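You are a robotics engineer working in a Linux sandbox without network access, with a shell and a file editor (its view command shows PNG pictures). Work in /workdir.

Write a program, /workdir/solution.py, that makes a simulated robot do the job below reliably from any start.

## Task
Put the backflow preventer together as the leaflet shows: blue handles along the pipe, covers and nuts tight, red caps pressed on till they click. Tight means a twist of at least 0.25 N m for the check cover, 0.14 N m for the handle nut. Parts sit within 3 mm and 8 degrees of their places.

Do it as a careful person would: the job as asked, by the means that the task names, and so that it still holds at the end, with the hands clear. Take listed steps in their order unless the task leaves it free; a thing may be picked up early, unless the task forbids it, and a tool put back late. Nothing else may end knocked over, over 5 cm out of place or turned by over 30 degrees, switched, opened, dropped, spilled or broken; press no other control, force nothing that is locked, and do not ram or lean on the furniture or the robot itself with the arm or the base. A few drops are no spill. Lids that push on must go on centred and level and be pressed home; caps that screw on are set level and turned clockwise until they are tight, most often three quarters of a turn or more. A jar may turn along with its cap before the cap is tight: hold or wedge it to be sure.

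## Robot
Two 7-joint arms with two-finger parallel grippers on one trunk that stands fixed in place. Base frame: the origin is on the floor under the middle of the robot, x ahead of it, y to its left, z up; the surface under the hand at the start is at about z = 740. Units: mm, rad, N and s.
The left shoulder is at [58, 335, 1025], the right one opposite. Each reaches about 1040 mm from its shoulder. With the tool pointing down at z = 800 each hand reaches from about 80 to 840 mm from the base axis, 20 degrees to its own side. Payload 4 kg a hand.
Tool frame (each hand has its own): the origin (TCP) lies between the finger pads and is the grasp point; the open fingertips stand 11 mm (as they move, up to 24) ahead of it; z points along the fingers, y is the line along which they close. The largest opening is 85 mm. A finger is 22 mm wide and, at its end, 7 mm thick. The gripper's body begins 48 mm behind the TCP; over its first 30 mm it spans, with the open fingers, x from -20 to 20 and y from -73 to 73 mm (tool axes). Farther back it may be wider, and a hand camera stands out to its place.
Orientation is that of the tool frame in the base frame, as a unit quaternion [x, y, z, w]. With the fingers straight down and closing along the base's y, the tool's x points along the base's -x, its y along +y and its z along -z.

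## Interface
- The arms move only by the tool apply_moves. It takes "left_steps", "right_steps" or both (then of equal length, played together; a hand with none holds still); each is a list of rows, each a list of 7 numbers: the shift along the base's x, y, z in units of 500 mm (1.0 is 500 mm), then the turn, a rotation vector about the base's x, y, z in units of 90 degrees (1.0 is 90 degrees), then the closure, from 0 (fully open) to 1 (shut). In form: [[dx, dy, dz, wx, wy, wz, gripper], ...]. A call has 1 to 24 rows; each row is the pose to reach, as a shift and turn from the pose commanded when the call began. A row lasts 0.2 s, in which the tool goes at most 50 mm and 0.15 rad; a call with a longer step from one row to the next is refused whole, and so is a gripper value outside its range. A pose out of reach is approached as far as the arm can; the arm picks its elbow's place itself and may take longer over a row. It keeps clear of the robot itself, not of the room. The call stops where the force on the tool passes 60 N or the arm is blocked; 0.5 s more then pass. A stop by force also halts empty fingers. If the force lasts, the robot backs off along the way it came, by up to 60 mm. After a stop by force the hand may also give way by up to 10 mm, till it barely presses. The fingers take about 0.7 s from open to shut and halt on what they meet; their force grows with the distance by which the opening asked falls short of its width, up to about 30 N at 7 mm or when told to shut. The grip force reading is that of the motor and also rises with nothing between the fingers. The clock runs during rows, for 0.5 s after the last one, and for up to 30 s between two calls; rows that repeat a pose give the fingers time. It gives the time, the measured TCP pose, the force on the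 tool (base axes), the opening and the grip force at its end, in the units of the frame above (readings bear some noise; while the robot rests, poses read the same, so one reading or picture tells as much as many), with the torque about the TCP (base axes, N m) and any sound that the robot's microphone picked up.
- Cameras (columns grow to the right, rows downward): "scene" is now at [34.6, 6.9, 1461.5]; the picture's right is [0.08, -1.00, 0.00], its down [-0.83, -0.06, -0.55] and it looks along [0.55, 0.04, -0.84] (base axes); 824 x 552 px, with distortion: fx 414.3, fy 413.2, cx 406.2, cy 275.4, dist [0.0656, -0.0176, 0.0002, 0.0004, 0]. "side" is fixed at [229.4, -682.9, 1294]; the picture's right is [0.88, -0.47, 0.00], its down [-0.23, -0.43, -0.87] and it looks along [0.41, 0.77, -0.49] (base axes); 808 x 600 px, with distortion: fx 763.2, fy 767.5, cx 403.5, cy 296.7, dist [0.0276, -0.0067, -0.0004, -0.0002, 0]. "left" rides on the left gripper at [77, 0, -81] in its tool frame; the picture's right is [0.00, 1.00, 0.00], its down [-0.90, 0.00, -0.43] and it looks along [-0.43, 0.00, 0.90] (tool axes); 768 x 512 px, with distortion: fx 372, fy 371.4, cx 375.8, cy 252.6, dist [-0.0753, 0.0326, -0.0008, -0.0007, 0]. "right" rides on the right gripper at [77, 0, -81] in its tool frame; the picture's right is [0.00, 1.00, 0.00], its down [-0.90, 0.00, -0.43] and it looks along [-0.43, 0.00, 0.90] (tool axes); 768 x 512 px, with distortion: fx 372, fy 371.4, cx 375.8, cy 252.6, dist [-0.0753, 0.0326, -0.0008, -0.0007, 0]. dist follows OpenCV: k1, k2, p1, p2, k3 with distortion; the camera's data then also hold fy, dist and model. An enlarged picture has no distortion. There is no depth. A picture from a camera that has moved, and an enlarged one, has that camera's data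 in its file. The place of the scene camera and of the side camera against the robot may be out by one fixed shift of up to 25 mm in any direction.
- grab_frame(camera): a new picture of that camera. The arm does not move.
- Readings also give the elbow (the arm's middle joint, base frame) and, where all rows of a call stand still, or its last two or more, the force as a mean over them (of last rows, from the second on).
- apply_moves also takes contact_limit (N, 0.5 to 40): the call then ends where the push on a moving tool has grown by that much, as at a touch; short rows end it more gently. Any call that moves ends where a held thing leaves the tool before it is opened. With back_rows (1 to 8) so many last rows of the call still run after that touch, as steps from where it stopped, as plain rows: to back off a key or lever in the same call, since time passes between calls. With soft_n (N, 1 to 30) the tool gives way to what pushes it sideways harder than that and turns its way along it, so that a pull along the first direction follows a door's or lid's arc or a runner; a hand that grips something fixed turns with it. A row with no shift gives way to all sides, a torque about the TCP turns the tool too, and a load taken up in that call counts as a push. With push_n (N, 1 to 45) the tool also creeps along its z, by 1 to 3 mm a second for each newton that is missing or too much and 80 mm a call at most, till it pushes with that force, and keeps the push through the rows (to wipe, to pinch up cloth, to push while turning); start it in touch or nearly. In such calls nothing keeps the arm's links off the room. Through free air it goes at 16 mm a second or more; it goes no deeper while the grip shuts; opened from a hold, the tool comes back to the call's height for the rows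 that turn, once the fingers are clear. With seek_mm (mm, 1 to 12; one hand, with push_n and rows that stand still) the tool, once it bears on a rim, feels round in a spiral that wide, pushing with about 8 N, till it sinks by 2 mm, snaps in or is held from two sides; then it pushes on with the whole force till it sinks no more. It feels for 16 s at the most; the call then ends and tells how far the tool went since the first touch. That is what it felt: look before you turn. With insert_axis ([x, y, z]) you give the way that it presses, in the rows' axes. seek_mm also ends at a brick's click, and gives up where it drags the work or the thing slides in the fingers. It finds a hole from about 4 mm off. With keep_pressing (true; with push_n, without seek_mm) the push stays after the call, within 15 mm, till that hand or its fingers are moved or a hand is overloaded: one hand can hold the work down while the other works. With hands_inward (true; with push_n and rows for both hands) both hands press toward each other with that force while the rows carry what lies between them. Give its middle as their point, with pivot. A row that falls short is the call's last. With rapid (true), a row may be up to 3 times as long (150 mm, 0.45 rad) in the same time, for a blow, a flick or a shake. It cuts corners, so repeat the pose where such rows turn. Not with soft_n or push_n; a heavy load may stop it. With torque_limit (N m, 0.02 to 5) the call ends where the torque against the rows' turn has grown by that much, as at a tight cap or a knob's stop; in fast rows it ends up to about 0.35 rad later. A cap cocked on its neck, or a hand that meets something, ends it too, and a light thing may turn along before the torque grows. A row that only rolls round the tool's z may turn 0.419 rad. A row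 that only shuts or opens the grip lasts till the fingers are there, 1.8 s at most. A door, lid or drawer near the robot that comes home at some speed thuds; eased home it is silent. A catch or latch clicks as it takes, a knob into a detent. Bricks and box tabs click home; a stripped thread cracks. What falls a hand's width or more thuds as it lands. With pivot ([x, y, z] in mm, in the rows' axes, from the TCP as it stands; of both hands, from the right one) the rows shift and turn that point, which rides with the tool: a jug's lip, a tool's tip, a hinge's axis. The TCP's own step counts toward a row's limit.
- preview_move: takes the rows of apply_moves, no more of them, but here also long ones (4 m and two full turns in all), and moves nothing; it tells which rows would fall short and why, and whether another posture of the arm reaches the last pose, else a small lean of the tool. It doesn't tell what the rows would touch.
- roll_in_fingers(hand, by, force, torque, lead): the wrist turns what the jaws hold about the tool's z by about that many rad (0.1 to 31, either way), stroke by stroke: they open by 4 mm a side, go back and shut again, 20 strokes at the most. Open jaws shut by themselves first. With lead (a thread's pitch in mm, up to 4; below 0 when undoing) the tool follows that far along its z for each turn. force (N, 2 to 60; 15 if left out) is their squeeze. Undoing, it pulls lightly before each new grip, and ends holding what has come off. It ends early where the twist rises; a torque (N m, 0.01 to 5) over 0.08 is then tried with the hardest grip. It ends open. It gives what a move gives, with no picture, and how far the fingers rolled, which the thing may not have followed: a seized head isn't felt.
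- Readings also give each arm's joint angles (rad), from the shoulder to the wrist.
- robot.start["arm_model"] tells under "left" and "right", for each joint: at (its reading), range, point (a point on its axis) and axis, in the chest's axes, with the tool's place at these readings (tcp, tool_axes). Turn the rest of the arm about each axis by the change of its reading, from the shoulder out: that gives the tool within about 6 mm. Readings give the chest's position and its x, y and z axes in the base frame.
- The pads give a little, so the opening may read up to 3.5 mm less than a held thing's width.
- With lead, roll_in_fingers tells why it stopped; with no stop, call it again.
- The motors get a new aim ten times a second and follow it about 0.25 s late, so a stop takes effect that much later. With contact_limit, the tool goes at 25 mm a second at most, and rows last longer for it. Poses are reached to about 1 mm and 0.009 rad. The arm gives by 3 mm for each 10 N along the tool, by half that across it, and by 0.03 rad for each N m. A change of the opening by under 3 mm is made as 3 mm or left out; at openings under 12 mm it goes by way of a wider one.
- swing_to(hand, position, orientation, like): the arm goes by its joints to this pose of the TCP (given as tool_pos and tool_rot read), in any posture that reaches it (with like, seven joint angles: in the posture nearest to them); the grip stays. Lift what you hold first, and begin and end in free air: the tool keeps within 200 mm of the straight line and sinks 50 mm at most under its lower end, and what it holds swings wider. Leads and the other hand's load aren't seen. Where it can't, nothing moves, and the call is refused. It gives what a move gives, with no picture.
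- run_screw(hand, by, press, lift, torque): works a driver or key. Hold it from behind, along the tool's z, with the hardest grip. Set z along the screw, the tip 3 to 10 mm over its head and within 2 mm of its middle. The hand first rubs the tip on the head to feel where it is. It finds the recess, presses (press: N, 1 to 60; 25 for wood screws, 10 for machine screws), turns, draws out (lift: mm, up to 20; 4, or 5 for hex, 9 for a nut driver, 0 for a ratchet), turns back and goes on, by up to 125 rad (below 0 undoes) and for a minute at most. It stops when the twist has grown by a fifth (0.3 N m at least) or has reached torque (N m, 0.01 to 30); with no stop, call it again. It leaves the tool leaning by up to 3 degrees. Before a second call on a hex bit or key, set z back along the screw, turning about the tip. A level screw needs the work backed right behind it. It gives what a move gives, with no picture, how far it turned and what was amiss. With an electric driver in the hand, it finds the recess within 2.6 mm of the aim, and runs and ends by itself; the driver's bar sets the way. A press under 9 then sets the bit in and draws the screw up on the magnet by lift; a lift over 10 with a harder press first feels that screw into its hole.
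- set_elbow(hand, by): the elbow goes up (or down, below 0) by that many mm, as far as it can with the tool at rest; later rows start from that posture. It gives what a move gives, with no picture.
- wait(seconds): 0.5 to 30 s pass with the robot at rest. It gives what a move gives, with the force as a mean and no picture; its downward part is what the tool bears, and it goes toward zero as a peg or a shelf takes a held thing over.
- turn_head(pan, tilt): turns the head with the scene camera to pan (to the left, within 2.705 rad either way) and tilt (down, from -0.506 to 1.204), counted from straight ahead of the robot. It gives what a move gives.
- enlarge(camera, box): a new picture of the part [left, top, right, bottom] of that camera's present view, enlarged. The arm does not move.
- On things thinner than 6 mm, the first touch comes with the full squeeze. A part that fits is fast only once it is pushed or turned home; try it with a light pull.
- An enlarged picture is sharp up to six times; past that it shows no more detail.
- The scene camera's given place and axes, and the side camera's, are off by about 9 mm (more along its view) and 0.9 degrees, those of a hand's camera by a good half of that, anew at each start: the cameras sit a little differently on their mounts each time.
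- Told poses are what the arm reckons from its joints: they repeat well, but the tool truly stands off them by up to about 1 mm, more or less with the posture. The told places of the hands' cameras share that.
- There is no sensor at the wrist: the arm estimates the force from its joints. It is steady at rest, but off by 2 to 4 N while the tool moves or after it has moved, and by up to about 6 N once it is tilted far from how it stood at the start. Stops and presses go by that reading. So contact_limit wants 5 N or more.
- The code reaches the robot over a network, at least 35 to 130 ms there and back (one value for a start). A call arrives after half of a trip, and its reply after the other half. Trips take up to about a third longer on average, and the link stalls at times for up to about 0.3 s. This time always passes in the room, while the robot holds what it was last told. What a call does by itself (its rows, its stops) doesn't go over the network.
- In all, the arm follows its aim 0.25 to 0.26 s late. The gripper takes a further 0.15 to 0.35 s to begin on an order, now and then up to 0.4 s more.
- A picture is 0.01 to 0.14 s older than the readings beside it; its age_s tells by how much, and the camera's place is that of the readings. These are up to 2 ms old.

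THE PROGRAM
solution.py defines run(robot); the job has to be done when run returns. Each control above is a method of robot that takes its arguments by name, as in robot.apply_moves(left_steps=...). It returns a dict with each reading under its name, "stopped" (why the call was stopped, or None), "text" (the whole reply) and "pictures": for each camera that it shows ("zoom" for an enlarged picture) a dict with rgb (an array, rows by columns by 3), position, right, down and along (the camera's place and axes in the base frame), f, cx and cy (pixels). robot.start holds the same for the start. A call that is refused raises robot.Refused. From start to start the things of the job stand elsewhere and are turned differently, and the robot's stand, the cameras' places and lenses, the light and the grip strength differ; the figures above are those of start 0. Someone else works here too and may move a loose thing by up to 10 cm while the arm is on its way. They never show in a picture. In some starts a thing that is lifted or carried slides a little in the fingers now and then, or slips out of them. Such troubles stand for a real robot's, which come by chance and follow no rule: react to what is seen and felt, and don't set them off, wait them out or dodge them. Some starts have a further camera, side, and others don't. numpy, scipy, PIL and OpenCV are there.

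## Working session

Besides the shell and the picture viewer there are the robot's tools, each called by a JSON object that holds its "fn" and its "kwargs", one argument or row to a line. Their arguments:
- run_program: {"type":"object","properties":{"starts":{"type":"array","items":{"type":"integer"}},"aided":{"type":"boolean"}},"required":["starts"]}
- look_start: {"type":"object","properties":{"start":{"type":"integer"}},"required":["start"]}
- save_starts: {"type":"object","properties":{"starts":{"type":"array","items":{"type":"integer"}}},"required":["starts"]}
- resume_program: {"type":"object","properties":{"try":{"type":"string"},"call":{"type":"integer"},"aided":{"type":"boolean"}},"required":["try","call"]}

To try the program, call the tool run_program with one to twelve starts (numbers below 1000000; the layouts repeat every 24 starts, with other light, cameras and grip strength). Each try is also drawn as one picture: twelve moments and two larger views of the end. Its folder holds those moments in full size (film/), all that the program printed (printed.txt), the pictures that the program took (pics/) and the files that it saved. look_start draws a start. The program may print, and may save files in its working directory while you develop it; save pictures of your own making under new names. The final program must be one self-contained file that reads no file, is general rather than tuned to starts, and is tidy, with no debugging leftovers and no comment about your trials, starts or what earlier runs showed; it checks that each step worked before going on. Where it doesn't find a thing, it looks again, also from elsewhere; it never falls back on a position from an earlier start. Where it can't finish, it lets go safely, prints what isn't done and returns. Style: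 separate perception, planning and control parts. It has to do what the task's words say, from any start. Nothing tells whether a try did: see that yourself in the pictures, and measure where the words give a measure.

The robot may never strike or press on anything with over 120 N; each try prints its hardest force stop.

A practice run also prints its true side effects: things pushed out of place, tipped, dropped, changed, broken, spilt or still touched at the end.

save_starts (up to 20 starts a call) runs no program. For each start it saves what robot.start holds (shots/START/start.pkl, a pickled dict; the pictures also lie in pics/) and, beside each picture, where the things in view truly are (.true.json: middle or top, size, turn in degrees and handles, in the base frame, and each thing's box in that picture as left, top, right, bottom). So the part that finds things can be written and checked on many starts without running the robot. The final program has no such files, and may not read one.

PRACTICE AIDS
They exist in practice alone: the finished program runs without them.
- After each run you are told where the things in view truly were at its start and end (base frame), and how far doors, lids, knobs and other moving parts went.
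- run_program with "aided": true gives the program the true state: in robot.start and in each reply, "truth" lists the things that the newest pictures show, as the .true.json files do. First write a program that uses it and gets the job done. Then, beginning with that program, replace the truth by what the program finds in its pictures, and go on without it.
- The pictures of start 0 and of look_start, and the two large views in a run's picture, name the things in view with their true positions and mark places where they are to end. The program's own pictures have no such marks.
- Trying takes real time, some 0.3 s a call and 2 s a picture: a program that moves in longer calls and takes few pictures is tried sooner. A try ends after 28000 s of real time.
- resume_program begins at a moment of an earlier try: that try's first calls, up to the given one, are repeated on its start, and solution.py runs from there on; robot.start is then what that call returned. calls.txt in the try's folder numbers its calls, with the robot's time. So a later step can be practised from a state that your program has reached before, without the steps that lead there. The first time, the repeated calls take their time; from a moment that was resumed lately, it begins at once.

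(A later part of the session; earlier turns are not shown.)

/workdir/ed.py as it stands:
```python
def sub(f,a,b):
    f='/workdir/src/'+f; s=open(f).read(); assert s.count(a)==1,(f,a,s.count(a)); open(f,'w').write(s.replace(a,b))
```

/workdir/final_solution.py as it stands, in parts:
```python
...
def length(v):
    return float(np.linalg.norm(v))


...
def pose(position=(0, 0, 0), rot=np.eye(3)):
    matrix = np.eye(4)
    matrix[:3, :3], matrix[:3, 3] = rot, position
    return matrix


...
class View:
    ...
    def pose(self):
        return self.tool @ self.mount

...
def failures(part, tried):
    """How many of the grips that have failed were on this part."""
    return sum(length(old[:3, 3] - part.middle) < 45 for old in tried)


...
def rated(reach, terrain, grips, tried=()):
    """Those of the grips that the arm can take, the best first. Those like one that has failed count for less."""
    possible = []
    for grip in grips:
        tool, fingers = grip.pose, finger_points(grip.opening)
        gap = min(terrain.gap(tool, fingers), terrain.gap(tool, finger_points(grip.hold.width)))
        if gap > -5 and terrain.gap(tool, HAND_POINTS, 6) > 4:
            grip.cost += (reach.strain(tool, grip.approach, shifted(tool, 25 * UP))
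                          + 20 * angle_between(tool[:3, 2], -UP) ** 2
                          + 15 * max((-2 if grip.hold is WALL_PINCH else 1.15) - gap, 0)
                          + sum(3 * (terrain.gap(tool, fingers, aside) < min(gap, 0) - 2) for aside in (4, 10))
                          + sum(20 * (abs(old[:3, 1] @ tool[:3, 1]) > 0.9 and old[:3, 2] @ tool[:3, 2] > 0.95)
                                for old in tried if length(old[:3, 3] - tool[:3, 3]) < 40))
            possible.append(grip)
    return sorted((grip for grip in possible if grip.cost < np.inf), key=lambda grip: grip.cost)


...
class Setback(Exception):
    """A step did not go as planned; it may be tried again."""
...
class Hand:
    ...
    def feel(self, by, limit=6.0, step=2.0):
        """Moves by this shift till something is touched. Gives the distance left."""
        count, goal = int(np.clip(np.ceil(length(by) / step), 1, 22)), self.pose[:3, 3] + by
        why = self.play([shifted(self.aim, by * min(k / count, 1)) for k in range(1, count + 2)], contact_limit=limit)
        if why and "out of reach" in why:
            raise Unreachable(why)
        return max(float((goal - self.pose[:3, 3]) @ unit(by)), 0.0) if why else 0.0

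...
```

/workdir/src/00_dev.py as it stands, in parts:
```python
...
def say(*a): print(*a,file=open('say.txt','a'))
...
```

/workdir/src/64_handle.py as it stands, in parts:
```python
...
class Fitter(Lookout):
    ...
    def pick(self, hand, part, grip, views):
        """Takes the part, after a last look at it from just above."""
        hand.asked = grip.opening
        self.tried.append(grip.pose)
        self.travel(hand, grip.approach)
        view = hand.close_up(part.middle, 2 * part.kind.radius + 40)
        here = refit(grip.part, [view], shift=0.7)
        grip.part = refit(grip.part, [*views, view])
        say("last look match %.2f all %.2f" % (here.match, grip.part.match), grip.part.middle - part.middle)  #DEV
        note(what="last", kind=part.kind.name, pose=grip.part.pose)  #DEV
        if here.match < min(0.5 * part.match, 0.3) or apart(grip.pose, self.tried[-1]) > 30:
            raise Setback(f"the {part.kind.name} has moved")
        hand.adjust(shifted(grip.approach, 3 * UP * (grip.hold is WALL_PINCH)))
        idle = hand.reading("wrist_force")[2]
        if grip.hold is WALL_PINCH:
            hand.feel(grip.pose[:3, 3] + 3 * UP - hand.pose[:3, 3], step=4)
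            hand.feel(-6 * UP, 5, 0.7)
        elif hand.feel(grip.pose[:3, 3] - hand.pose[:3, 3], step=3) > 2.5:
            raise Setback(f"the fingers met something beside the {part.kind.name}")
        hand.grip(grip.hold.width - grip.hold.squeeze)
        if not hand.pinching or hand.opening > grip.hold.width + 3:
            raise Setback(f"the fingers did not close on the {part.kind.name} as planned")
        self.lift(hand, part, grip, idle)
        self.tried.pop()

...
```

```bash
cd /workdir && sed -n '307,316p;357,403p' runs/045_start230/say.txt | cut -c1-230; echo; grep -h -A9 "^plan ([6-9]0, 3[19], [0-9.]*) w 9 " runs/04[2345]_*/say.txt | grep -E "^plan|contact=6.0|left_st=2 |right_s=2 |SETBACK" | cut -c1-190 | head -70
```

```text
plan (90, 39, 2) w 9 cost 28.3 lean 15 -> (42, 0) cost 55.6 drop 3.3 lean 90
  .325 554.6  left_st=23 [424.7, 369.8, 828.7] F[0.1, 1.6, -0.9] T-0.17 o18.8/0.0 e408,1407 q[-0.4, 0.7, 0.3, -0.6]
  .326 559.9  left_st=24 [415.4, 368.0, 790.8] F[-0.8, 0.5, -0.2] T0.02 o18.8/0.1 e464,1359 q[-0.8, 1.4, 0.6, 1.1]
  .327 560.9  left_st=2 [415.4, 368.2, 791.6] F[-0.8, 0.2, -0.2] T0.02 o18.8/0.1 e465,1360 q[-0.8, 1.4, 0.6, 1.1]
last look match 0.82 all 0.61 [-0.45 -0.25 -0.07]
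  .329 562.2  left_st=3 [414.4, 368.2, 791.7] F[-1.3, 1.1, -0.6] T-0.01 o18.8/0.1 e463,1360 q[-0.8, 1.5, 0.6, 1.1]
  .330 564.8  contact=6.0 left_st=10 [419.4, 371.6, 768.5] F[0.1, 0.4, 0.7] T0.05 o18.8/0.0 e468,1340 q[-0.7, 1.6, 0.6, 0.9]
  .331 566.3  left_st=2 [420.1, 370.8, 771.9] F[-2.1, 0.0, 8.7] T-0.18 o0.0/19.6 e464,1344 q[-0.7, 1.6, 0.6, 0.9]
SETBACK poppet Setback the fingers did not close on the poppet as planned
  .332 567.7  left_st=2 [419.9, 370.6, 771.8] F[-1.1, 1.9, 0.5] T-0.09 o8.0/0.0 e463,1344 q[-0.7, 1.6, 0.6, 0.9]
plan (90, 39, 2) w 9 cost 27.9 lean 15 -> (42, 0) cost 55.6 drop 3.3 lean 90
  .381 664.3  left_st=7 [417.1, 369.2, 791.3] F[0.8, -0.1, -0.7] T0.08 o18.8/0.0 e487,1342 q[-0.9, 1.4, 0.8, 0.9]
last look match 0.83 all 0.60 [-0.42 -0.43 -0.1 ]
  .383 665.6  left_st=3 [417.1, 370.3, 791.5] F[-0.5, 0.0, 0.7] T-0.04 o18.8/0.0 e491,1343 q[-0.9, 1.5, 0.7, 0.9]
  .384 668.2  contact=6.0 left_st=10 [420.8, 373.5, 767.7] F[-0.9, 0.9, -0.3] T-0.07 o18.8/0.0 e496,1322 q[-0.8, 1.6, 0.7, 0.8]
  .385 670.1  left_st=2 [421.5, 373.0, 771.9] F[-3.3, -1.6, 7.6] T-0.01 o0.0/20.2 e495,1327 q[-0.8, 1.6, 0.7, 0.9]
SETBACK poppet Setback the fingers did not close on the poppet as planned
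  .386 672.4  left_st=2 [421.4, 373.3, 772.4] F[0.0, 1.7, -0.4] T-0.11 o8.0/0.1 e495,1327 q[-0.8, 1.6, 0.7, 0.9]
  .387 674.1  left_st=6 [415.4, 368.6, 796.5] F[-0.3, 1.2, -2.0] T-0.12 o8.0/0.1 e487,1349 q[-0.9, 1.4, 0.7, 1.0]
===== poppet left (42, 0) [437. 388. 751.] 674.1 real 743
  .388 677.4  left_st=13 [425.9, 392.4, 841.3] F[-0.1, -0.5, -1.9] T0.07 o40.0/0.1 e497,1374 q[-0.9, 0.7, 0.8, 0.4]
  .389 679.0  left_st=5 [427.8, 397.0, 848.6] F[0.4, -0.9, -1.7] T0.02 o40.0/0.0 e499,1374 q[-0.8, 0.6, 0.8, 0.3]
  .391 682.4  left_st=14 [432.9, 397.6, 848.3] F[-0.9, 0.4, -1.1] T0.04 o40.0/0.1 e457,1391 q[-0.5, 0.1, 0.7, -0.8]
  .392 684.8  left_st=9 [435.6, 397.5, 848.7] F[-0.3, 0.6, -1.0] T-0.03 o40.0/0.0 e445,1394 q[-0.3, -0.1, 0.7, -1.3]
inspect poppet [437.98 393.42 750.58] moved [0.78 5.03 0.06] foot 740.0 tilt 104.7 match 0.60 out 0.69
  .394 689.7  left_st=19 [432.6, 389.2, 848.6] F[-0.3, 0.7, -0.3] T0.06 o40.0/0.1 e483,1389 q[-0.8, 0.6, 0.6, 0.1]
  .395 693.3  left_st=15 [431.0, 382.9, 848.6] F[-1.4, 0.7, -0.5] T-0.07 o40.0/0.0 e514,1364 q[-1.1, 1.1, 0.8, 1.3]
  .396 694.6  left_st=4 [430.6, 383.1, 848.6] F[-1.1, 0.6, -1.6] T-0.01 o40.0/0.0 e518,1361 q[-1.1, 1.1, 0.8, 1.4]
inspect poppet [437.76 393.1  750.54] moved [0.55 4.7  0.02] foot 740.0 tilt 104.8 match 0.61 out 0.77
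plan (90, 39, 2) w 9 cost 47.9 lean 15 -> (42, 0) cost 55.6 drop 3.3 lean 90
  .398 697.6  left_st=6 [419.8, 372.0, 792.0] F[-0.8, 0.0, -0.4] T-0.01 o18.8/0.0 e461,1355 q[-0.8, 1.4, 0.7, 0.9]
last look match 0.82 all 0.63 [-0.23 -0.17 -0.08]
  .400 698.9  left_st=3 [419.5, 373.0, 790.8] F[0.7, 0.1, -1.1] T0.02 o18.8/0.1 e459,1355 q[-0.8, 1.4, 0.7, 0.9]
  .401 701.3  contact=6.0 left_st=9 [423.2, 377.2, 767.6] F[0.0, 0.6, -1.1] T0.02 o18.8/0.2 e462,1338 q[-0.7, 1.5, 0.7, 0.8]
  .402 702.8  left_st=2 [423.2, 377.2, 767.7] F[0.0, 0.5, -0.8] T0.03 o8.8/30.0 e462,1338 q[-0.7, 1.5, 0.7, 0.8]
  .403 705.4  contact=15 left_st=10 [423.6, 377.6, 792.7] F[0.4, 0.4, -1.4] T-0.02 o8.8/29.8 e462,1357 q[-0.8, 1.4, 0.7, 0.9]
load poppet shift [ 0.98  0.34 -0.37] turn [ 0.  -0.6 -0.7] match 0.83
  .405 708.0  left_st=9 [523.9, 122.3, 876.2] F[-1.3, 1.1, 0.0] T0.02 o8.8/29.6 e563,1243 q[-1.2, 0.6, 0.5, 1.1]
  .406 711.1 set_e hand=left by=94.68 [523.8, 122.7, 876.1] F[-0.8, 0.9, 0.3] T-0.03 o8.8/29.7 e468,1331 q[-0.8, -0.4, 0.5, 2.0]
  .407 712.7  left_st=4 [569.1, 9.5, 913.6] F[-2.1, 1.9, -0.7] T0.1 o8.8/29.7 e499,1229 q[-1.0, -0.7, 0.4, 2.0]
  .408 713.6  left_st=2 [568.8, 9.8, 913.5] F[-2.1, 1.6, -0.7] T0.11 o8.8/30.0 e497,1230 q[-1.0, -0.7, 0.4, 2.0]
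body [-2.34 -0.41  0.83] [-0.07  0.13  0.14] z 740.85 seen 0.43 match 0.61
  .410 715.3  left_st=4 [565.9, 9.8, 899.0] F[-1.2, 1.9, -0.2] T-0.1 o8.8/29.8 e582,1015 q[-1.2, -0.6, 0.4, 2.4]
  .411 718.0 set_e hand=left by=167.62 [566.3, 8.9, 899.2] F[-1.4, 2.4, 0.9] T-0.26 o8.8/30.0 e439,1186 q[-0.5, -1.5, 1.1, 2.9]
  .412 719.1  left_st=3 [565.6, 9.0, 896.9] F[-1.0, 1.8, 0.6] T-0.16 o8.8/30.0 e444,1164 q[-0.5, -1.5, 1.1, 2.9]
body [-6.52  0.29 -0.08] [-0.   -0.    0.01] z 740.77 seen 0.01 match 0.12
  .414 720.8  left_st=4 [565.0, 9.1, 876.9] F[-1.6, 2.6, 0.7] T-0.05 o8.8/29.8 e444,1150 q[-0.5, -1.5, 1.1, 2.9]
load poppet shift [ 0.1   0.15 -0.22] turn [-0.  -0.1 -0.1] match 0.83
body [ 0.12 -0.01 -1.1 ] [0.01 0.05 0.11] z 739.74 seen 0.09 match 0.65
correct [ 0.86 -0.19 -1.16] [-0.16 -0.17  0.1 ]
  .417 722.2  left_st=3 [565.6, 9.2, 875.4] F[-0.8, 1.9, 2.6] T-0.08 o8.8/29.9 e444,1145 q[-0.5, -1.5, 1.2, 2.9]
  .418 726.4  contact=6.0 left_st=18 [566.7, 9.1, 842.8] F[0.3, 2.9, 2.5] T-0.3 o8.8/29.8 e444,1115 q[-0.5, -1.5, 1.2, 3.0]
lowered short 0.36 [0.7  0.08]
  .419 727.7  left_st=2 [566.7, 9.2, 842.8] F[0.3, 2.7, 1.8] T-0.27 o16.8/0.0 e444,1115 q[-0.5, -1.5, 1.2, 3.0]
  .420 729.5  left_st=6 [562.3, 38.3, 842.7] F[0.0, 1.8, 0.1] T-0.25 o16.8/0.0 e463,1119 q[-0.4, -1.4, 1.2, 2.9]
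  .421 731.1  left_st=2 [562.3, 38.2, 842.2] F[-0.9, 1.4, -0.5] T-0.11 o60.0/0.1 e462,1118 q[-0.4, -1.4, 1.2, 2.9]
  at place poppet [0.44 0.24 0.14] tilt 1.1 yaw -1 match 0.76 HOME

plan (90, 39, 2) w 9 cost 8.2 lean 15 -> (42, 0) cost 53.4 drop 3.3 lean 90
  .266 456.5  contact=6.0 left_st=10 [483.1, 500.3, 768.3] F[0.3, -1.4, 0.1] T0.04 o18.8/0.0 e1322 q[0.7, -1.3, 0.6, -1.4]
  .267 457.8  left_st=2 [483.2, 500.3, 768.5] F[0.2, -1.7, 0.4] T0.05 o8.8/37.9 e1322 q[0.7, -1.3, 0.6, -1.4]
plan (90, 39, 2) w 9 cost 8.0 lean 15 -> (-42, 0) cost 57.3 drop 6.6 lean 90
  .266 465.3  contact=6.0 left_st=10 [413.6, 571.7, 767.6] F[-1.1, 0.0, -0.4] T-0.15 o18.8/0.1 e1352 q[0.4, -1.2, 0.5, -1.2]
  .267 466.7  left_st=2 [414.7, 571.8, 767.6] F[-1.0, 0.2, -0.4] T-0.18 o8.8/29.0 e1351 q[0.4, -1.2, 0.5, -1.2]
plan (80, 39, 2) w 9 cost 27.8 lean 25 -> (42, 0) cost 46.0 drop 3.5 lean 80
  .312 583.9  contact=6.0 left_st=8 [380.2, 25.9, 766.4] F[-0.4, -0.2, -0.7] T-0.08 o18.8/0.2 e1281 q[0.1, 0.2, 1.1, 0.5]
  .313 585.3  left_st=2 [380.2, 25.8, 766.5] F[-0.5, -0.5, -0.6] T-0.08 o8.8/29.0 e1281 q[0.1, 0.2, 1.1, 0.5]
plan (90, 39, 2) w 9 cost 7.7 lean 15 -> (42, 0) cost 56.5 drop 3.3 lean 90
  .263 464.1  contact=6.0 left_st=10 [463.2, 553.3, 767.5] F[-2.3, -0.9, 1.4] T0.09 o18.8/0.1 e1326 q[-0.1, -0.3, 0.7, -1.1]
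  .264 465.5  left_st=2 [463.2, 553.4, 767.5] F[-2.6, -1.2, 1.3] T0.11 o8.7/45.0 e1326 q[-0.1, -0.3, 0.7, -1.1]
SETBACK poppet Missing stopped in row 7 (left hand): the held thing left the tool; the commanded pose is now the measured one
plan (90, 39, 2) w 9 cost 7.3 lean 15 -> (42, 0) cost 56.5 drop 3.3 lean 90
  .342 624.8  contact=6.0 left_st=10 [323.6, 393.3, 767.6] F[0.3, -0.8, 2.6] T0.1 o18.8/0.2 e1352 q[-0.4, 0.3, 0.6, -0.7]
  .343 626.1  left_st=2 [323.7, 393.4, 767.7] F[0.5, -0.9, 2.6] T0.09 o8.7/44.9 e1352 q[-0.4, 0.3, 0.6, -0.7]
plan (90, 39, 3.5) w 9 cost 15.2 lean 14 -> (-42, 0) cost 64.8 drop 6.6 lean 90
  .265 467.1  contact=6.0 left_st=10 [428.0, 349.9, 766.7] F[0.5, 0.1, -0.9] T0.18 o19.1/0.1 e1371 q[0.2, 1.4, 0.1, 1.2]
  .266 468.7  left_st=2 [428.2, 349.8, 766.9] F[0.5, 0.2, -0.8] T0.17 o8.8/23.9 e1372 q[0.2, 1.4, 0.1, 1.2]
plan (90, 39, 2) w 9 cost 58.3 lean 21 -> (42, 0) cost 54.7 drop 3.3 lean 90
  .267 466.7  contact=6.0 left_st=10 [420.2, 358.1, 768.9] F[-0.1, 1.0, 0.7] T0.03 o18.7/0.1 e1367 q[-0.0, 1.6, 0.3, 1.3] stopped in row 10 (left hand): TOUCH
  .268 468.2  left_st=2 [419.5, 358.0, 771.7] F[-2.9, 0.5, 7.4] T-0.06 o0.0/22.2 e1369 q[-0.0, 1.6, 0.3, 1.3]
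SETBACK poppet Setback the fingers did not close on the poppet as planned
  .269 470.0  left_st=2 [419.3, 357.9, 771.8] F[0.2, 1.3, -0.5] T-0.04 o7.9/0.0 e1370 q[-0.0, 1.6, 0.3, 1.3]
plan (90, 39, 2) w 9 cost 65.5 lean 21 -> (42, 0) cost 54.7 drop 3.3 lean 90
  .280 492.8  contact=6.0 left_st=10 [417.9, 376.4, 769.0] F[0.0, 0.9, 1.2] T-0.06 o18.7/0.1 e1355 q[0.5, -1.6, 0.6, -1.3] stopped in row 10 (left hand): TOUCH
  .281 494.4  left_st=2 [418.0, 376.6, 771.3] F[0.1, 1.2, 6.1] T-0.15 o0.0/17.0 e1356 q[0.5, -1.6, 0.6, -1.3]
SETBACK poppet Setback the fingers did not close on the poppet as planned
  .282 496.1  left_st=2 [418.1, 376.6, 771.7] F[0.7, 1.0, 1.2] T-0.19 o7.9/0.0 e1356 q[0.5, -1.6, 0.6, -1.3]
plan (90, 39, 2) w 9 cost 81.5 lean 21 -> (42, 0) cost 54.7 drop 3.3 lean 90
  .293 518.9  contact=6.0 left_st=10 [424.2, 360.6, 769.1] F[-0.2, 0.5, 0.5] T0.06 o18.7/0.2 e1361 q[-0.1, 1.3, 0.4, 1.4] stopped in row 10 (left hand): TOUCH
  .294 520.6  left_st=2 [423.9, 359.6, 771.6] F[-0.3, -1.4, 6.7] T0.06 o0.0/17.1 e1363 q[-0.1, 1.3, 0.5, 1.4]
SETBACK poppet Setback the fingers did not close on the poppet as planned
  .295 522.4  left_st=2 [423.8, 359.6, 771.9] F[1.6, 0.7, 0.4] T0.05 o7.9/0.1 e1363 q[-0.1, 1.3, 0.5, 1.4]
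plan (90, 39, 2) w 9 cost 99.5 lean 21 -> (42, 0) cost 54.7 drop 3.3 lean 90
  .308 554.8  contact=6.0 left_st=10 [424.2, 364.1, 769.0] F[0.3, 0.6, 1.8] T0.1 o18.7/0.1 e1362 q[-0.1, 1.3, 0.4, 1.4] stopped in row 10 (left hand): TOUCH
  .309 556.2  left_st=2 [424.3, 364.0, 771.6] F[0.0, -0.4, 7.4] T-0.13 o0.0/16.8 e1364 q[-0.1, 1.3, 0.4, 1.4]
SETBACK poppet Setback the fingers did not close on the poppet as planned
  .310 558.0  left_st=2 [424.1, 364.0, 771.9] F[1.2, 0.1, 0.6] T-0.14 o7.9/0.2 e1365 q[-0.1, 1.3, 0.4, 1.4]
plan (90, 39, 2) w 9 cost 87.6 lean 21 -> (42, 0) cost 54.7 drop 3.3 lean 90
  .357 649.9  contact=6.0 left_st=10 [421.8, 377.4, 769.2] F[0.4, 0.1, 2.5] T0.01 o18.7/0.0 e1365 q[-0.3, 0.7, -0.2, 2.5] stopped in row 10 (left hand): TOUCH
  .358 651.4  left_st=2 [421.6, 377.6, 770.4] F[-1.3, 0.8, 5.3] T-0.09 o0.0/21.8 e1366 q[-0.3, 0.7, -0.2, 2.5]
SETBACK poppet Setback the fingers did not close on the poppet as planned
  .359 653.2  left_st=2 [421.4, 377.6, 770.3] F[0.0, 0.2, 0.5] T-0.07 o7.9/0.2 e1366 q[-0.3, 0.7, -0.2, 2.5]
plan (90, 39, 2) w 9 cost 7.6 lean 15 -> (42, 0) cost 54.7 drop 3.3 lean 90
  .389 722.5  contact=6.0 left_st=10 [379.5, 291.8, 767.1] F[-0.2, -2.3, 0.1] T0.01 o18.7/0.1 e1370 q[0.1, -0.9, 0.4, -0.6]
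  .390 723.9  left_st=2 [379.5, 291.8, 767.2] F[0.0, -2.1, 0.4] T0.01 o8.8/27.1 e1370 q[0.1, -0.9, 0.4, -0.6]
plan (90, 39, 2) w 9 cost 58.7 lean 21 -> (42, 0) cost 55.6 drop 3.3 lean 90
  .283 474.0  contact=6.0 left_st=10 [419.6, 358.1, 768.8] F[-0.8, 1.0, -0.8] T0.13 o18.8/0.1 e475,1297 q[-0.9, 1.6, 1.0, 1.3] stopped in row 10 (left hand): TOUCH
  .284 475.4  left_st=2 [419.6, 357.5, 771.7] F[-2.3, 0.2, 4.6] T0.01 o0.0/19.7 e473,1300 q[-0.9, 1.6, 1.0, 1.3]
SETBACK poppet Setback the fingers did not close on the poppet as planned
  .285 477.2  left_st=2 [419.6, 357.4, 771.3] F[-0.6, 0.5, -1.5] T-0.03 o8.0/0.0 e473,1300 q[-0.9, 1.6, 1.0, 1.3]
plan (90, 39, 2) w 9 cost 65.3 lean 21 -> (42, 0) cost 55.6 drop 3.3 lean 90
  .298 501.1  contact=6.0 left_st=10 [418.9, 373.7, 768.7] F[-0.4, 0.1, 1.5] T0.01 o18.8/0.0 e531,1345 q[-0.5, -0.8, -0.0, -2.1] stopped in row 10 (left hand): TOUCH
  .299 502.4  left_st=2 [418.4, 374.0, 771.3] F[-3.4, 0.6, 5.6] T0.07 o0.0/19.9 e530,1347 q[-0.6, -0.8, -0.0, -2.1]
SETBACK poppet Setback the fingers did not close on the poppet as planned
  .300 504.2  left_st=2 [418.9, 374.2, 771.6] F[-1.1, 0.9, -1.3] T0.02 o8.0/0.0 e526,1349 q[-0.5, -0.8, -0.0, -2.1]
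plan (90, 39, 2) w 9 cost 81.6 lean 21 -> (42, 0) cost 55.6 drop 3.3 lean 90
  .313 528.2  contact=6.0 left_st=10 [422.6, 358.6, 768.6] F[-0.6, 1.3, -1.2] T-0.09 o18.8/0.1 e461,1305 q[-0.9, 1.6, 1.0, 1.2] stopped in row 10 (left hand): TOUCH
  .314 530.0  left_st=2 [422.3, 357.9, 771.7] F[-2.2, -0.9, 5.7] T-0.09 o0.0/20.0 e459,1307 q[-0.9, 1.6, 1.0, 1.2]
SETBACK poppet Setback the fingers did not close on the poppet as planned
  .315 531.8  left_st=2 [422.3, 357.8, 771.8] F[-0.5, -0.4, -2.1] T-0.12 o8.0/0.0 e459,1307 q[-0.9, 1.6, 1.0, 1.2]
plan (90, 39, 2) w 9 cost 28.3 lean 15 -> (42, 0) cost 55.6 drop 3.3 lean 90
  .327 560.9  left_st=2 [415.4, 368.2, 791.6] F[-0.8, 0.2, -0.2] T0.02 o18.8/0.1 e465,1360 q[-0.8, 1.4, 0.6, 1.1]
  .330 564.8  contact=6.0 left_st=10 [419.4, 371.6, 768.5] F[0.1, 0.4, 0.7] T0.05 o18.8/0.0 e468,1340 q[-0.7, 1.6, 0.6, 0.9]
  .331 566.3  left_st=2 [420.1, 370.8, 771.9] F[-2.1, 0.0, 8.7] T-0.18 o0.0/19.6 e464,1344 q[-0.7, 1.6, 0.6, 0.9]
SETBACK poppet Setback the fingers did not close on the poppet as planned
  .332 567.7  left_st=2 [419.9, 370.6, 771.8] F[-1.1, 1.9, 0.5] T-0.09 o8.0/0.0 e463,1344 q[-0.7, 1.6, 0.6, 0.9]
plan (90, 39, 2) w 9 cost 27.9 lean 15 -> (42, 0) cost 55.6 drop 3.3 lean 90
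  .384 668.2  contact=6.0 left_st=10 [420.8, 373.5, 767.7] F[-0.9, 0.9, -0.3] T-0.07 o18.8/0.0 e496,1322 q[-0.8, 1.6, 0.7, 0.8]
```

```bash
cd /workdir && python3 - <<'E'
import glob,re,collections
tot=collections.Counter()
for f in sorted(glob.glob('runs/0[34][1-9]_*/say.txt')):
    if not re.search(r'/(031|039|04[2-5])_',f): continue
    t=open(f).read()
    for blk in t.split('=====')[1:]:
        m=re.search(r'^plan \((.*?)\) w (\S+) cost (\S+) lean (\d+) -> (.*)',blk,re.M)
        if not m: continue
        kind=blk.split()[0]; sb=re.search(r'SETBACK \w+ \w+ (.*)',blk); fam=m[1].split(', ')
        if len(fam)<3: continue
        pickfail=sb and re.search('did not close|met something|stuck',sb[1])
        tot[kind,fam[2],bool(pickfail)]+=1
        if (float(m[3])>25 or pickfail) and 'start230' not in f and 'start206' not in f: print(f[5:-8],kind,m[1],'w',m[2],'cost',m[3],'lean',m[4],'|',sb[1][:50] if sb else 'ok')
for k in sorted(tot): print(k,tot[k])
E
```

```text
031_start70 spring 20, 28, 2 w 15.5 cost 13.3 lean 30 | the fingers did not close on the spring as planned
031_start70 spring -70, 28, 2 w 15.5 cost 21.2 lean 38 | the fingers did not close on the spring as planned
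031_start70 spring 80, 28, 5 w 15.5 cost 18.4 lean 44 | the fingers did not close on the spring as planned
031_start70 spring 30, 28, 3.5 w 15.5 cost 14.4 lean 36 | the fingers did not close on the spring as planned
031_start70 spring 30, 28, 2 w 15.5 cost 33.7 lean 38 | the fingers did not close on the spring as planned
031_start70 spring 60, 28, 3.5 w 15.5 cost 24.6 lean 45 | the fingers did not close on the spring as planned
031_start70 spring 40, 28, 2 w 15.5 cost 34.5 lean 38 | the spring has moved
031_start70 spring 40, 28, 2 w 15.5 cost 54.5 lean 39 | the spring has moved
031_start76 poppet -80, 39, 2 w 9 cost 30.2 lean 25 | ok
031_start79 cap 70, 11, 2 w 16.8 cost 88.0 lean 25 | the cap does not go in
031_start86 poppet 90, 39, 2 w 9 cost 61.3 lean 21 | the body is not where it was
031_start90 handle 30, 7, 2 w 17.6 cost 41.3 lean 30 | ok
039_start144 handle 20, 5.5, 2 w 57.2 cost 44.9 lean 22 | ok
039_start152 poppet 80, 39, 2 w 9 cost 83.8 lean 29 | the fingers met something beside the poppet
039_start152 poppet 90, 39, 2 w 9 cost 35.7 lean 15 | ok
039_start164 spring 90, 28, 2 w 15.5 cost 57.1 lean 15 | the fingers did not close on the spring as planned
042_start183 cap 70, 11, 2 w 16.8 cost 57.5 lean 25 | the fingers met something beside the cap
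043_start192 cap 0, 11, 7 w 16.8 cost 0.1 lean 0 | the fingers met something beside the cap
043_start192 cap 0, 11, 7 w 16.8 cost 0.2 lean 0 | the fingers met something beside the cap
043_start192 handle 20, 5.5, 2 w 57.2 cost 44.1 lean 22 | ok
043_start194 poppet 80, 39, 2 w 9 cost 27.8 lean 25 | ok
043_start196 poppet -80, 39, 2 w 9 cost 30.4 lean 25 | ok
043_start196 spring 80, 28, 2 w 15.5 cost 62.0 lean 31 | ok
044_start203 handle -30, 7, 2 w 17.6 cost 37.4 lean 30 | ok
044_start209 handle -30, 5.5, 2 w 57.2 cost 56.7 lean 30 | ok
044_start220 poppet -80, 39, 2 w 9 cost 26.9 lean 25 | ok
('cap', '2', False) 17
('cap', '2', True) 1
('cap', '3.5', False) 3
('cap', '5', False) 10
('cap', '7', False) 135
('cap', '7', True) 2
('cover', '2', False) 1
('cover', '7', False) 114
('gasket', '2', False) 1
('handle', '2', False) 12
('handle', '3.5', False) 18
('handle', '5', False) 79
('handle', '7', False) 4
('nut', '2', False) 99
('poppet', '2', False) 22
('poppet', '2', True) 11
('poppet', '3.5', False) 1
('poppet', '5', False) 2
('poppet', '7', False) 84
('seat', '2', False) 12
('seat', '5', False) 86
('seat', '7', False) 1
('spring', '2', False) 23
('spring', '2', True) 4
('spring', '3.5', True) 2
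('spring', '5', True) 1
('spring', '7', False) 85
```

```bash
cd /workdir && cp -r src src_045 && python3 - <<'E'
from ed import sub
sub('64_handle.py','''            raise Setback(f"the fingers met something beside the {part.kind.name}")
''','''            raise Setback(f"the fingers met something beside the {part.kind.name}")
        elif failures(part, self.tried[:-1]) and part.tilt > 1:
            hand.feel(1.5 * hand.pose[:3, 2], 5, 0.7)
''')
sub('64_handle.py','''        """Takes the part, after a last look at it from just above."""''','''        """Takes the part, after a last look at it from just above. A lying one that has escaped is taken deeper."""''')
sub('42_plan.py','''                          + sum(20 * (abs(old[:3, 1] @ tool[:3, 1]) > 0.9 and old[:3, 2] @ tool[:3, 2] > 0.95)
                                for old in tried if length(old[:3, 3] - tool[:3, 3]) < 40))
''','''                          + 20 * sum(abs(old[:3, 1] @ tool[:3, 1]) > 0.8 and old[:3, 2] @ tool[:3, 2] > 0.85
                                     for old in tried if length(old[:3, 3] - tool[:3, 3]) < 40) ** 2)
''')
E
grep -n "def rated" -A18 src/42_plan.py; python3 final.py; cat final_solution.py | sed -n 1,330p
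```

```text
260:def rated(reach, terrain, grips, tried=()):
261-    """Those of the grips that the arm can take, the best first. Those like one that has failed count for less."""
262-    possible = []
263-    for grip in grips:
264-        tool, fingers = grip.pose, finger_points(grip.opening)
265-        gap = min(terrain.gap(tool, fingers), terrain.gap(tool, finger_points(grip.hold.width)))
266-        if gap > -5 and terrain.gap(tool, HAND_POINTS, 6) > 4:
267-            grip.cost += (reach.strain(tool, grip.approach, shifted(tool, 25 * UP))
268-                          + 20 * angle_between(tool[:3, 2], -UP) ** 2
269-                          + 15 * max((-2 if grip.hold is WALL_PINCH else 1.15) - gap, 0)
270-                          + sum(3 * (terrain.gap(tool, fingers, aside) < min(gap, 0) - 2) for aside in (4, 10))
271-                          + 20 * sum(abs(old[:3, 1] @ tool[:3, 1]) > 0.8 and old[:3, 2] @ tool[:3, 2] > 0.85
272-                                     for old in tried if length(old[:3, 3] - tool[:3, 3]) < 40) ** 2)
273-            possible.append(grip)
274-    return sorted((grip for grip in possible if grip.cost < np.inf), key=lambda grip: grip.cost)
275-
276-
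277-@dataclass
278-class Setting:
2364 lines
"""Puts the backflow preventer together in the leaflet's order: caps, seats, poppets, springs, gaskets, covers,
handles, nuts.

Perception  The hands' cameras survey the table. The body and the parts are found by their colours and measured by
            fitting their shapes to close-ups; the cameras' mounts are calibrated on the body.
Planning    A height map and a model of the arms' reach give the routes, the viewpoints, the grips, and the spots
            where a part that lies badly is set down to be taken anew.
Control     Each part is looked at before it is taken, in the hand, and at its place. Caps are pressed till they
            click, covers and nuts are turned to a torque. After a setback the hands are cleared, the table is
            surveyed again if need be, and the earliest step that is not done is taken up.
"""
import contextlib
import itertools
import re
from dataclasses import dataclass
from functools import cached_property, lru_cache

import cv2
import numpy as np
from scipy import ndimage
from scipy.spatial.transform import Rotation

# ======================================================================================
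# Geometry. Lengths are in mm, angles in rad; a pose is a 4 x 4 matrix.
# ======================================================================================

X, Y, UP = np.eye(3)


def unit(v):
    return v / np.maximum(np.linalg.norm(v, axis=-1, keepdims=True), 1e-12)


def length(v):
    return float(np.linalg.norm(v))


def turn(rotvec):
    return cv2.Rodrigues(np.asarray(rotvec, float))[0]


def rotvec_of(rot):
    return Rotation.from_matrix(rot).as_rotvec()


def angle_between(a, b):
    return float(np.arctan2(length(np.cross(a, b)), np.dot(a, b)))


def swing(a, b):
    """The shortest rotation that takes direction a to direction b."""
    axis = np.cross(a, b)
    if length(axis) < 1e-9:
        axis = np.cross(a, X if abs(a[0]) < 0.9 else Y)
    return turn(unit(axis) * angle_between(a, b))


def wrap(angle, period=2 * np.pi):
    return (angle + period / 2) % period - period / 2


def heading(v):
    return float(np.arctan2(v[1], v[0]))


def level(angle):
    """The horizontal direction with this heading."""
    return np.array([np.cos(angle), np.sin(angle), 0.0])


def pose(position=(0, 0, 0), rot=np.eye(3)):
    matrix = np.eye(4)
    matrix[:3, :3], matrix[:3, 3] = rot, position
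    return matrix


def inverse(p):
    return pose(-p[:3, :3].T @ p[:3, 3], p[:3, :3].T)


def apply(p, points):
    return np.asarray(points, float) @ p[:3, :3].T + p[:3, 3]


def shifted(p, by):
    return pose(p[:3, 3] + by, p[:3, :3])


def nudged(p, step):
    """The pose shifted by step[:3] and turned about its own origin by step[3:], in outer axes."""
    return pose(p[:3, 3] + step[:3], turn(step[3:]) @ p[:3, :3])


def apart(a, b):
    """A distance between two poses, in which a turn by 0.1 rad counts as 14 mm."""
    return length((a - b) * (100, 100, 100, 1))


def rise(value, start, end):
    """Goes from 0 at start to 1 at end, in either direction."""
    return np.clip((value - start) / (end - start), 0, 1)


def sphere(step):
    """Directions about this angle apart, in rings from straight up to straight down."""
    return np.array([np.sin(tilt) * level(around) + np.cos(tilt) * UP
                     for tilt in np.linspace(0, np.pi, round(np.pi / step) + 1)
                     for around in np.linspace(0, 2 * np.pi, max(round(2 * np.pi * np.sin(tilt) / step), 1), False)])


class Shape:
    """A solid made of convex four-sided faces, which can tell the edges that a camera sees of it."""

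    def __init__(self, vertices, faces):
        self.vertices, self.faces = np.asarray(vertices, float), np.asarray(faces)
        corner = self.vertices[self.faces]
        self.areas = np.cross(corner[:, 2] - corner[:, 0], corner[:, 3] - corner[:, 1]) / 2
        self.normals = unit(self.areas)
        ends = np.sort(np.stack([self.faces, np.roll(self.faces, -1, 1)], -1).reshape(-1, 2), 1)
        order = np.lexsort(ends.T)
        paired = np.flatnonzero((ends[order[1:]] == ends[order[:-1]]).all(1))
        self.edges = ends[order[paired]]
        self.sides = np.stack([order[paired], order[paired + 1]], 1) // 4
        self.crease = (self.normals[self.sides[:, 0]] * self.normals[self.sides[:, 1]]).sum(1) < 0.88

    def __add__(self, other):
        return Shape(np.vstack([self.vertices, other.vertices]),
                     np.vstack([self.faces, other.faces + len(self.vertices)]))

    def at(self, position=(0, 0, 0), rot=np.eye(3)):
        return Shape(self.vertices @ rot.T + position, self.faces)

    def facing(self, eye):
        return ((eye - self.vertices[self.faces[:, 0]]) * self.normals).sum(1) > 0

    def hides(self, eye, points):
        """Which of the points lie behind the shape, seen from the eye."""
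        front = self.facing(eye)
        corner = self.vertices[self.faces[front]] - eye
        normals, rays = self.normals[front], (points - eye).T.astype(np.float32)
        hidden = normals.astype(np.float32) @ rays < (normals * corner[:, 0]).sum(1)[:, None] - 0.05
        for k in range(4):
            hidden &= np.cross(corner[:, k], corner[:, (k + 1) % 4]).astype(np.float32) @ rays <= 0
        return hidden.any(0)

    def outline(self, eye, spacing):
        """Points along the creases and contours in sight, spaced by an angle of view.

        Gives each point's edge and its share of the way along that edge."""
        front = self.facing(eye)[self.sides]
        shown = np.flatnonzero((front[:, 0] != front[:, 1]) | (self.crease & front.any(1)))
        ends = unit(self.vertices[self.edges[shown]] - eye)
        span = np.linalg.norm(ends[:, 1] - ends[:, 0], axis=1)
        total = np.cumsum(span)
        along = np.arange(spacing / 2, total[-1], spacing)
        index = np.searchsorted(total, along)
        edge, share = shown[index], 1 - (total[index] - along) / span[index]
        seen = ~self.hides(eye, self.on_edges(edge, share)[0])
        return edge[seen], share[seen]

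    def on_edges(self, edge, share):
        a, b = self.vertices[self.edges[edge, 0]], self.vertices[self.edges[edge, 1]]
        return a + (b - a) * share[:, None], unit(b - a)

    def surface(self, eye, count):
        """So many points spread over the surface in sight."""
        corner, chance = self.vertices[self.faces], np.random.default_rng(0)
        seen = np.maximum((self.areas * unit(eye - corner[:, 0])).sum(1), 0)
        points = (corner[chance.choice(len(seen), 3 * count, p=seen / seen.sum())]
                  * chance.dirichlet(np.ones(4), 3 * count)[..., None]).sum(1)
        return np.resize(points[~self.hides(eye, points)], (count, 3))


def skin(rings):
    """The solid bounded by a closed series of rings of points. A ring of like points is a pole."""
    rings = np.asarray(rings, float)
    ring = np.arange(rings.size // 3).reshape(rings.shape[:2])
    pole = np.ptp(rings, axis=1).max(1) < 1e-9
    ring[pole] = ring[pole, :1]
    upper = np.roll(ring, -1, 0)
    faces = np.stack([ring, np.roll(ring, -1, 1), np.roll(upper, -1, 1), upper], -1)
    return Shape(rings.reshape(-1, 3), faces[~(pole & np.roll(pole, -1))].reshape(-1, 4))


def circle(radius, height, sides, phase=0.0):
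    return [radius * level(phase + 2 * np.pi * k / sides) + height * UP for k in range(sides)]


def lathe(profile, sides=24, phase=0.0):
    """The solid swept by a closed (radius, height) profile that runs outward at the bottom."""
    return skin([circle(radius, height, sides, phase) for radius, height in profile])


def rod(radius, bottom, top, sides=24, phase=0.0, chamfer=0.0):
    crown = [(radius, top - chamfer), (radius - chamfer, top)] if chamfer else [(radius, top)]
    return lathe([(0, bottom), (radius, bottom), *crown, (0, top)], sides, phase)


def hexagon(flats, bottom, top, phase=0.0):
    return rod(flats / np.sqrt(3), bottom, top, 6, phase)


def block(low, high):
    return Shape(list(itertools.product(*zip(low, high))),
                 [(0, 1, 3, 2), (4, 6, 7, 5), (0, 4, 5, 1), (2, 3, 7, 6), (0, 2, 6, 4), (1, 5, 7, 3)])


def slab(corners, half):
    """The solid between x = -half and x = half over four (y, z) corners, given counterclockwise."""
    a, b, c, d = corners
    return Shape([(x, *corner) for x in (-half, half) for corner in (a, d, b, c)], block(-UP, UP).faces)


# ======================================================================================
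# The things of the job. A part's frame has its origin under its middle and z along its axis.
# The body's frame has its origin under the plate, x along the pipe and the cocks toward -y.
# ======================================================================================

TABLE, BOARD, CLOTH, TALL, WALL = 740.0, 749.0, 800.0, 960.0, 1500.0
CHAMBERS, STEMS = [(-42, 0), (42, 0)], [(-128, 0), (128, 0)]
COCKS = [(-86, -40), (0, -40), (86, -40)]


def pipework_shape():
    shape = rod(16, -110, 110).at((0, 0, 42), turn(Y * np.pi / 2))
    for x, y in CHAMBERS:
        shape += lathe([(0, 21), (16, 21.5), (19.5, 24), (22, 28), (23, 33), (23, 83.1), (19.55, 83.1),
                        (18.35, 81.9), (18.35, 61.1), (0, 61.1)], 40).at((x, y, 0))
    for x, y in STEMS:
        shape += (rod(9.9, 45, 67.8) + rod(5.55, 67, 77.5, 4, np.pi / 4) + rod(4, 77, 89, 16, chamfer=1)).at((x, y, 0))
        valve = hexagon(33, 100.3, 112.7, np.pi / 6) + hexagon(33, 143.3, 155.7, np.pi / 6) + rod(18.55, 82, 94)
        valve += lathe([(0, 112), (16.2, 112), (18, 118), (19, 124), (19, 132), (18, 138), (16.2, 144), (0, 144)])
        shape += valve.at((0, 0, 42), turn(Y * np.sign(x) * np.pi / 2))
    for x, y in COCKS:
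        shape += (hexagon(14.8, 35.3, 56, np.pi / 6) + rod(4.8, 55, 66, 16, chamfer=1)).at((x, y, 0))
        shape += rod(5.9, 5, 38, 12).at((x, 0, 42.1), turn(X * np.pi / 2))
    return shape


def handle_shape():
    def ring(quarter, z):
        half = quarter + [(-x, y) for x, y in quarter[::-1]]
        return [(side * x, side * y, z) for side in (1, -1) for x, y in half]
    rim = [(28.6, 3.7), (28.1, 5.6), (26.6, 7.0), (24.6, 7.6), (9.8, 8.8)]
    hole = [(4.35, 1), (4.35, 2), (4.35, 3), (4.35, 4.35), (2, 4.35)]
    return skin([ring(hole, 0), ring(rim, 0), ring(rim, 11), ring(hole, 11)])


def nut_shape():
    def ring(z):
        return [6.55 / np.cos(wrap(a, np.pi / 3)) * level(a) + z * UP for a in np.arange(24) * np.pi / 12]
    return skin([circle(4.3, 0, 24), ring(0), ring(6.4), circle(4.3, 6.4, 24)])


def wire_points(turns):
    """Points on the spring's wire, about the spring's middle, so many turns from the wire's middle."""
    heights = np.interp(turns, (-4, -3.08, 3.08, 4), (-16, -15.25, 15.25, 16))
    return np.stack([6.8 * np.cos(2 * np.pi * turns), 6.8 * np.sin(2 * np.pi * turns), heights], -1)


FITTINGS = pipework_shape() + block((-55, -56.9, 9), (55, -42.8, 10.2))
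BODY = FITTINGS + block((-159.7, -59.4, 0), (159.7, 59.4, 10))


@dataclass(frozen=True)
class Hold:
    """A way to take a part between the pads, across its axis."""
    width: float
    heights: tuple                  # points of the axis to go for, the best first
    lines: tuple = tuple(range(0, 360, 15))     # headings of the closing line, in degrees
    floor: float = -np.inf          # the pads must stay above this height
    squeeze: float = 8.0            # by how much less than the width the fingers are asked to open
    pitch: float = np.radians(75)   # the part can be fitted with the tool this far off its axis; never if negative


@dataclass(eq=False)
class Kind:
    """A kind of part. Heights are those of its underside in the body's frame."""
    name: str
    shape: Shape
    places: list
    entry: float                    # where it begins to engage
    rest: float                     # where it comes to by a light push
    home: float                     # where it sits at the end
    snag: float                     # stopped this far above its rest, it has not gone in
    slack: float                    # it may be let go this far above its rest
    holds: list
    spin: float = 0.0               # the turn about its axis after which it looks the same; 0 if round
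    two_way: bool = False           # the same either way up
    tight: float = 0.0              # the twist in N m that it must be screwed down with
    lead: float = 0.0               # its thread's pitch

    @cached_property
    def middle(self):
        return self.shape.vertices[:, 2].max() / 2 * UP

    @cached_property
    def radius(self):
        return np.linalg.norm(self.shape.vertices - self.middle, axis=1).max()

    @cached_property
    def safe_tilt(self):
        """A tilt from which the part, let go on the table, falls back onto its underside."""
        underside = self.shape.vertices[self.shape.vertices[:, 2] < 0.01]
        return 0.6 * np.arctan2(underside[:, :2].max(0).min(), self.middle[2])


FLATS, CORNERS = tuple(range(0, 360, 60)), tuple(range(30, 360, 60))
CAP = Kind("cap", lathe([(0, 11), (5.1, 11), (5.1, 1), (6.1, 0), (8.4, 0), (8.4, 14.8), (7.1, 16), (0, 16)]),
           COCKS, entry=66, rest=56.9, home=55.6, snag=4, slack=3, holds=[Hold(16.8, (11, 8, 14))])
SEAT = Kind("seat", lathe([(8.9, 0), (16.6, 0), (18, 1.4), (18, 30.9), (15.9, 30.9), (14.9, 29.9), (14.9, 4.9),
                           (9.9, 4.9), (8.9, 3.9)], 36),
            CHAMBERS, entry=83.1, rest=61.1, home=61.1, snag=5, slack=9, holds=[Hold(36, (27, 16), pitch=0.7)])
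POPPET = Kind("poppet", lathe([(0, 0), (7, 0), (8.4, 1.5), (8.4, 5.3), (13.4, 5.3), (14.4, 6.3), (14.4, 10.1),
                               (4.5, 12), (4.5, 45.4), (3.3, 46.6), (0, 46.6)], 32),
              CHAMBERS, entry=92, rest=61.5, home=61.5, snag=7, slack=7,
              holds=[Hold(9, (39, 31), floor=15, pitch=1.6), Hold(28.8, (8,), pitch=-1)])
SPRING = Kind("spring", lathe([(6, 0), (7.7, 0), (7.7, 33), (6, 33)]), CHAMBERS, entry=108, rest=72.5, home=72.5,
              snag=8, slack=12, two_way=True, holds=[Hold(15.5, (28, 22), squeeze=3.5)])
GASKET = Kind("gasket", lathe([(18.3, 0), (22.6, 0), (22.6, 3.9), (18.3, 3.9)], 36), CHAMBERS, entry=108, rest=90,
              home=83.1, snag=30, slack=20, two_way=True, holds=[Hold(45.2, (3.1,), squeeze=27, pitch=-1)])
COVER = Kind("cover", lathe([(0, 18), (23.4, 18), (23.4, 0), (27, 0), (27, 17), (20.2, 21.5), (13, 25), (0, 25)], 36)
             + hexagon(31.4, 21, 38.4, np.pi / 6),
             CHAMBERS, entry=104, rest=79.3, home=75, snag=3.3, slack=0, spin=np.pi / 3, tight=0.25, lead=1.5,
             holds=[Hold(31.4, (34,), FLATS, floor=26, pitch=0.09), Hold(54, (9,), pitch=-1)])
HANDLE = Kind("handle", handle_shape(), STEMS, entry=89, rest=67.8, home=67.8, snag=5, slack=2, spin=np.pi,
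              two_way=True, holds=[Hold(17.6, (7,), (90, 270), pitch=0.6), Hold(57.2, (5.5,), (0, 180), pitch=-1)])
NUT = Kind("nut", nut_shape(), STEMS, entry=89, rest=86.3, home=78.8, snag=2.2, slack=0, spin=np.pi / 3, two_way=True,
           tight=0.14, lead=1.25, holds=[Hold(13.1, (3.2,), FLATS, floor=1, pitch=0.09),
                                         Hold(13.1, (3.2,), FLATS, pitch=-1), Hold(15, (3.2,), CORNERS, pitch=-1)])
```

```bash
cd /workdir && python3 - <<'E'
from ed import sub
sub('64_handle.py','and part.tilt > 1:','and np.sin(part.tilt) > 0.8:')
E
python3 final.py && cp final_solution.py solution.py && python3 -m py_compile solution.py && python3 -m pyflakes solution.py 2>&1 | head; grep -n "#" solution.py | grep -iE "start|trial|run |try |layout" ; md5sum solution.py
```

```text
2364 lines
python3.13: No module named pyflakes
513664db9e3bb425213b26fd9cf114fe  solution.py
```

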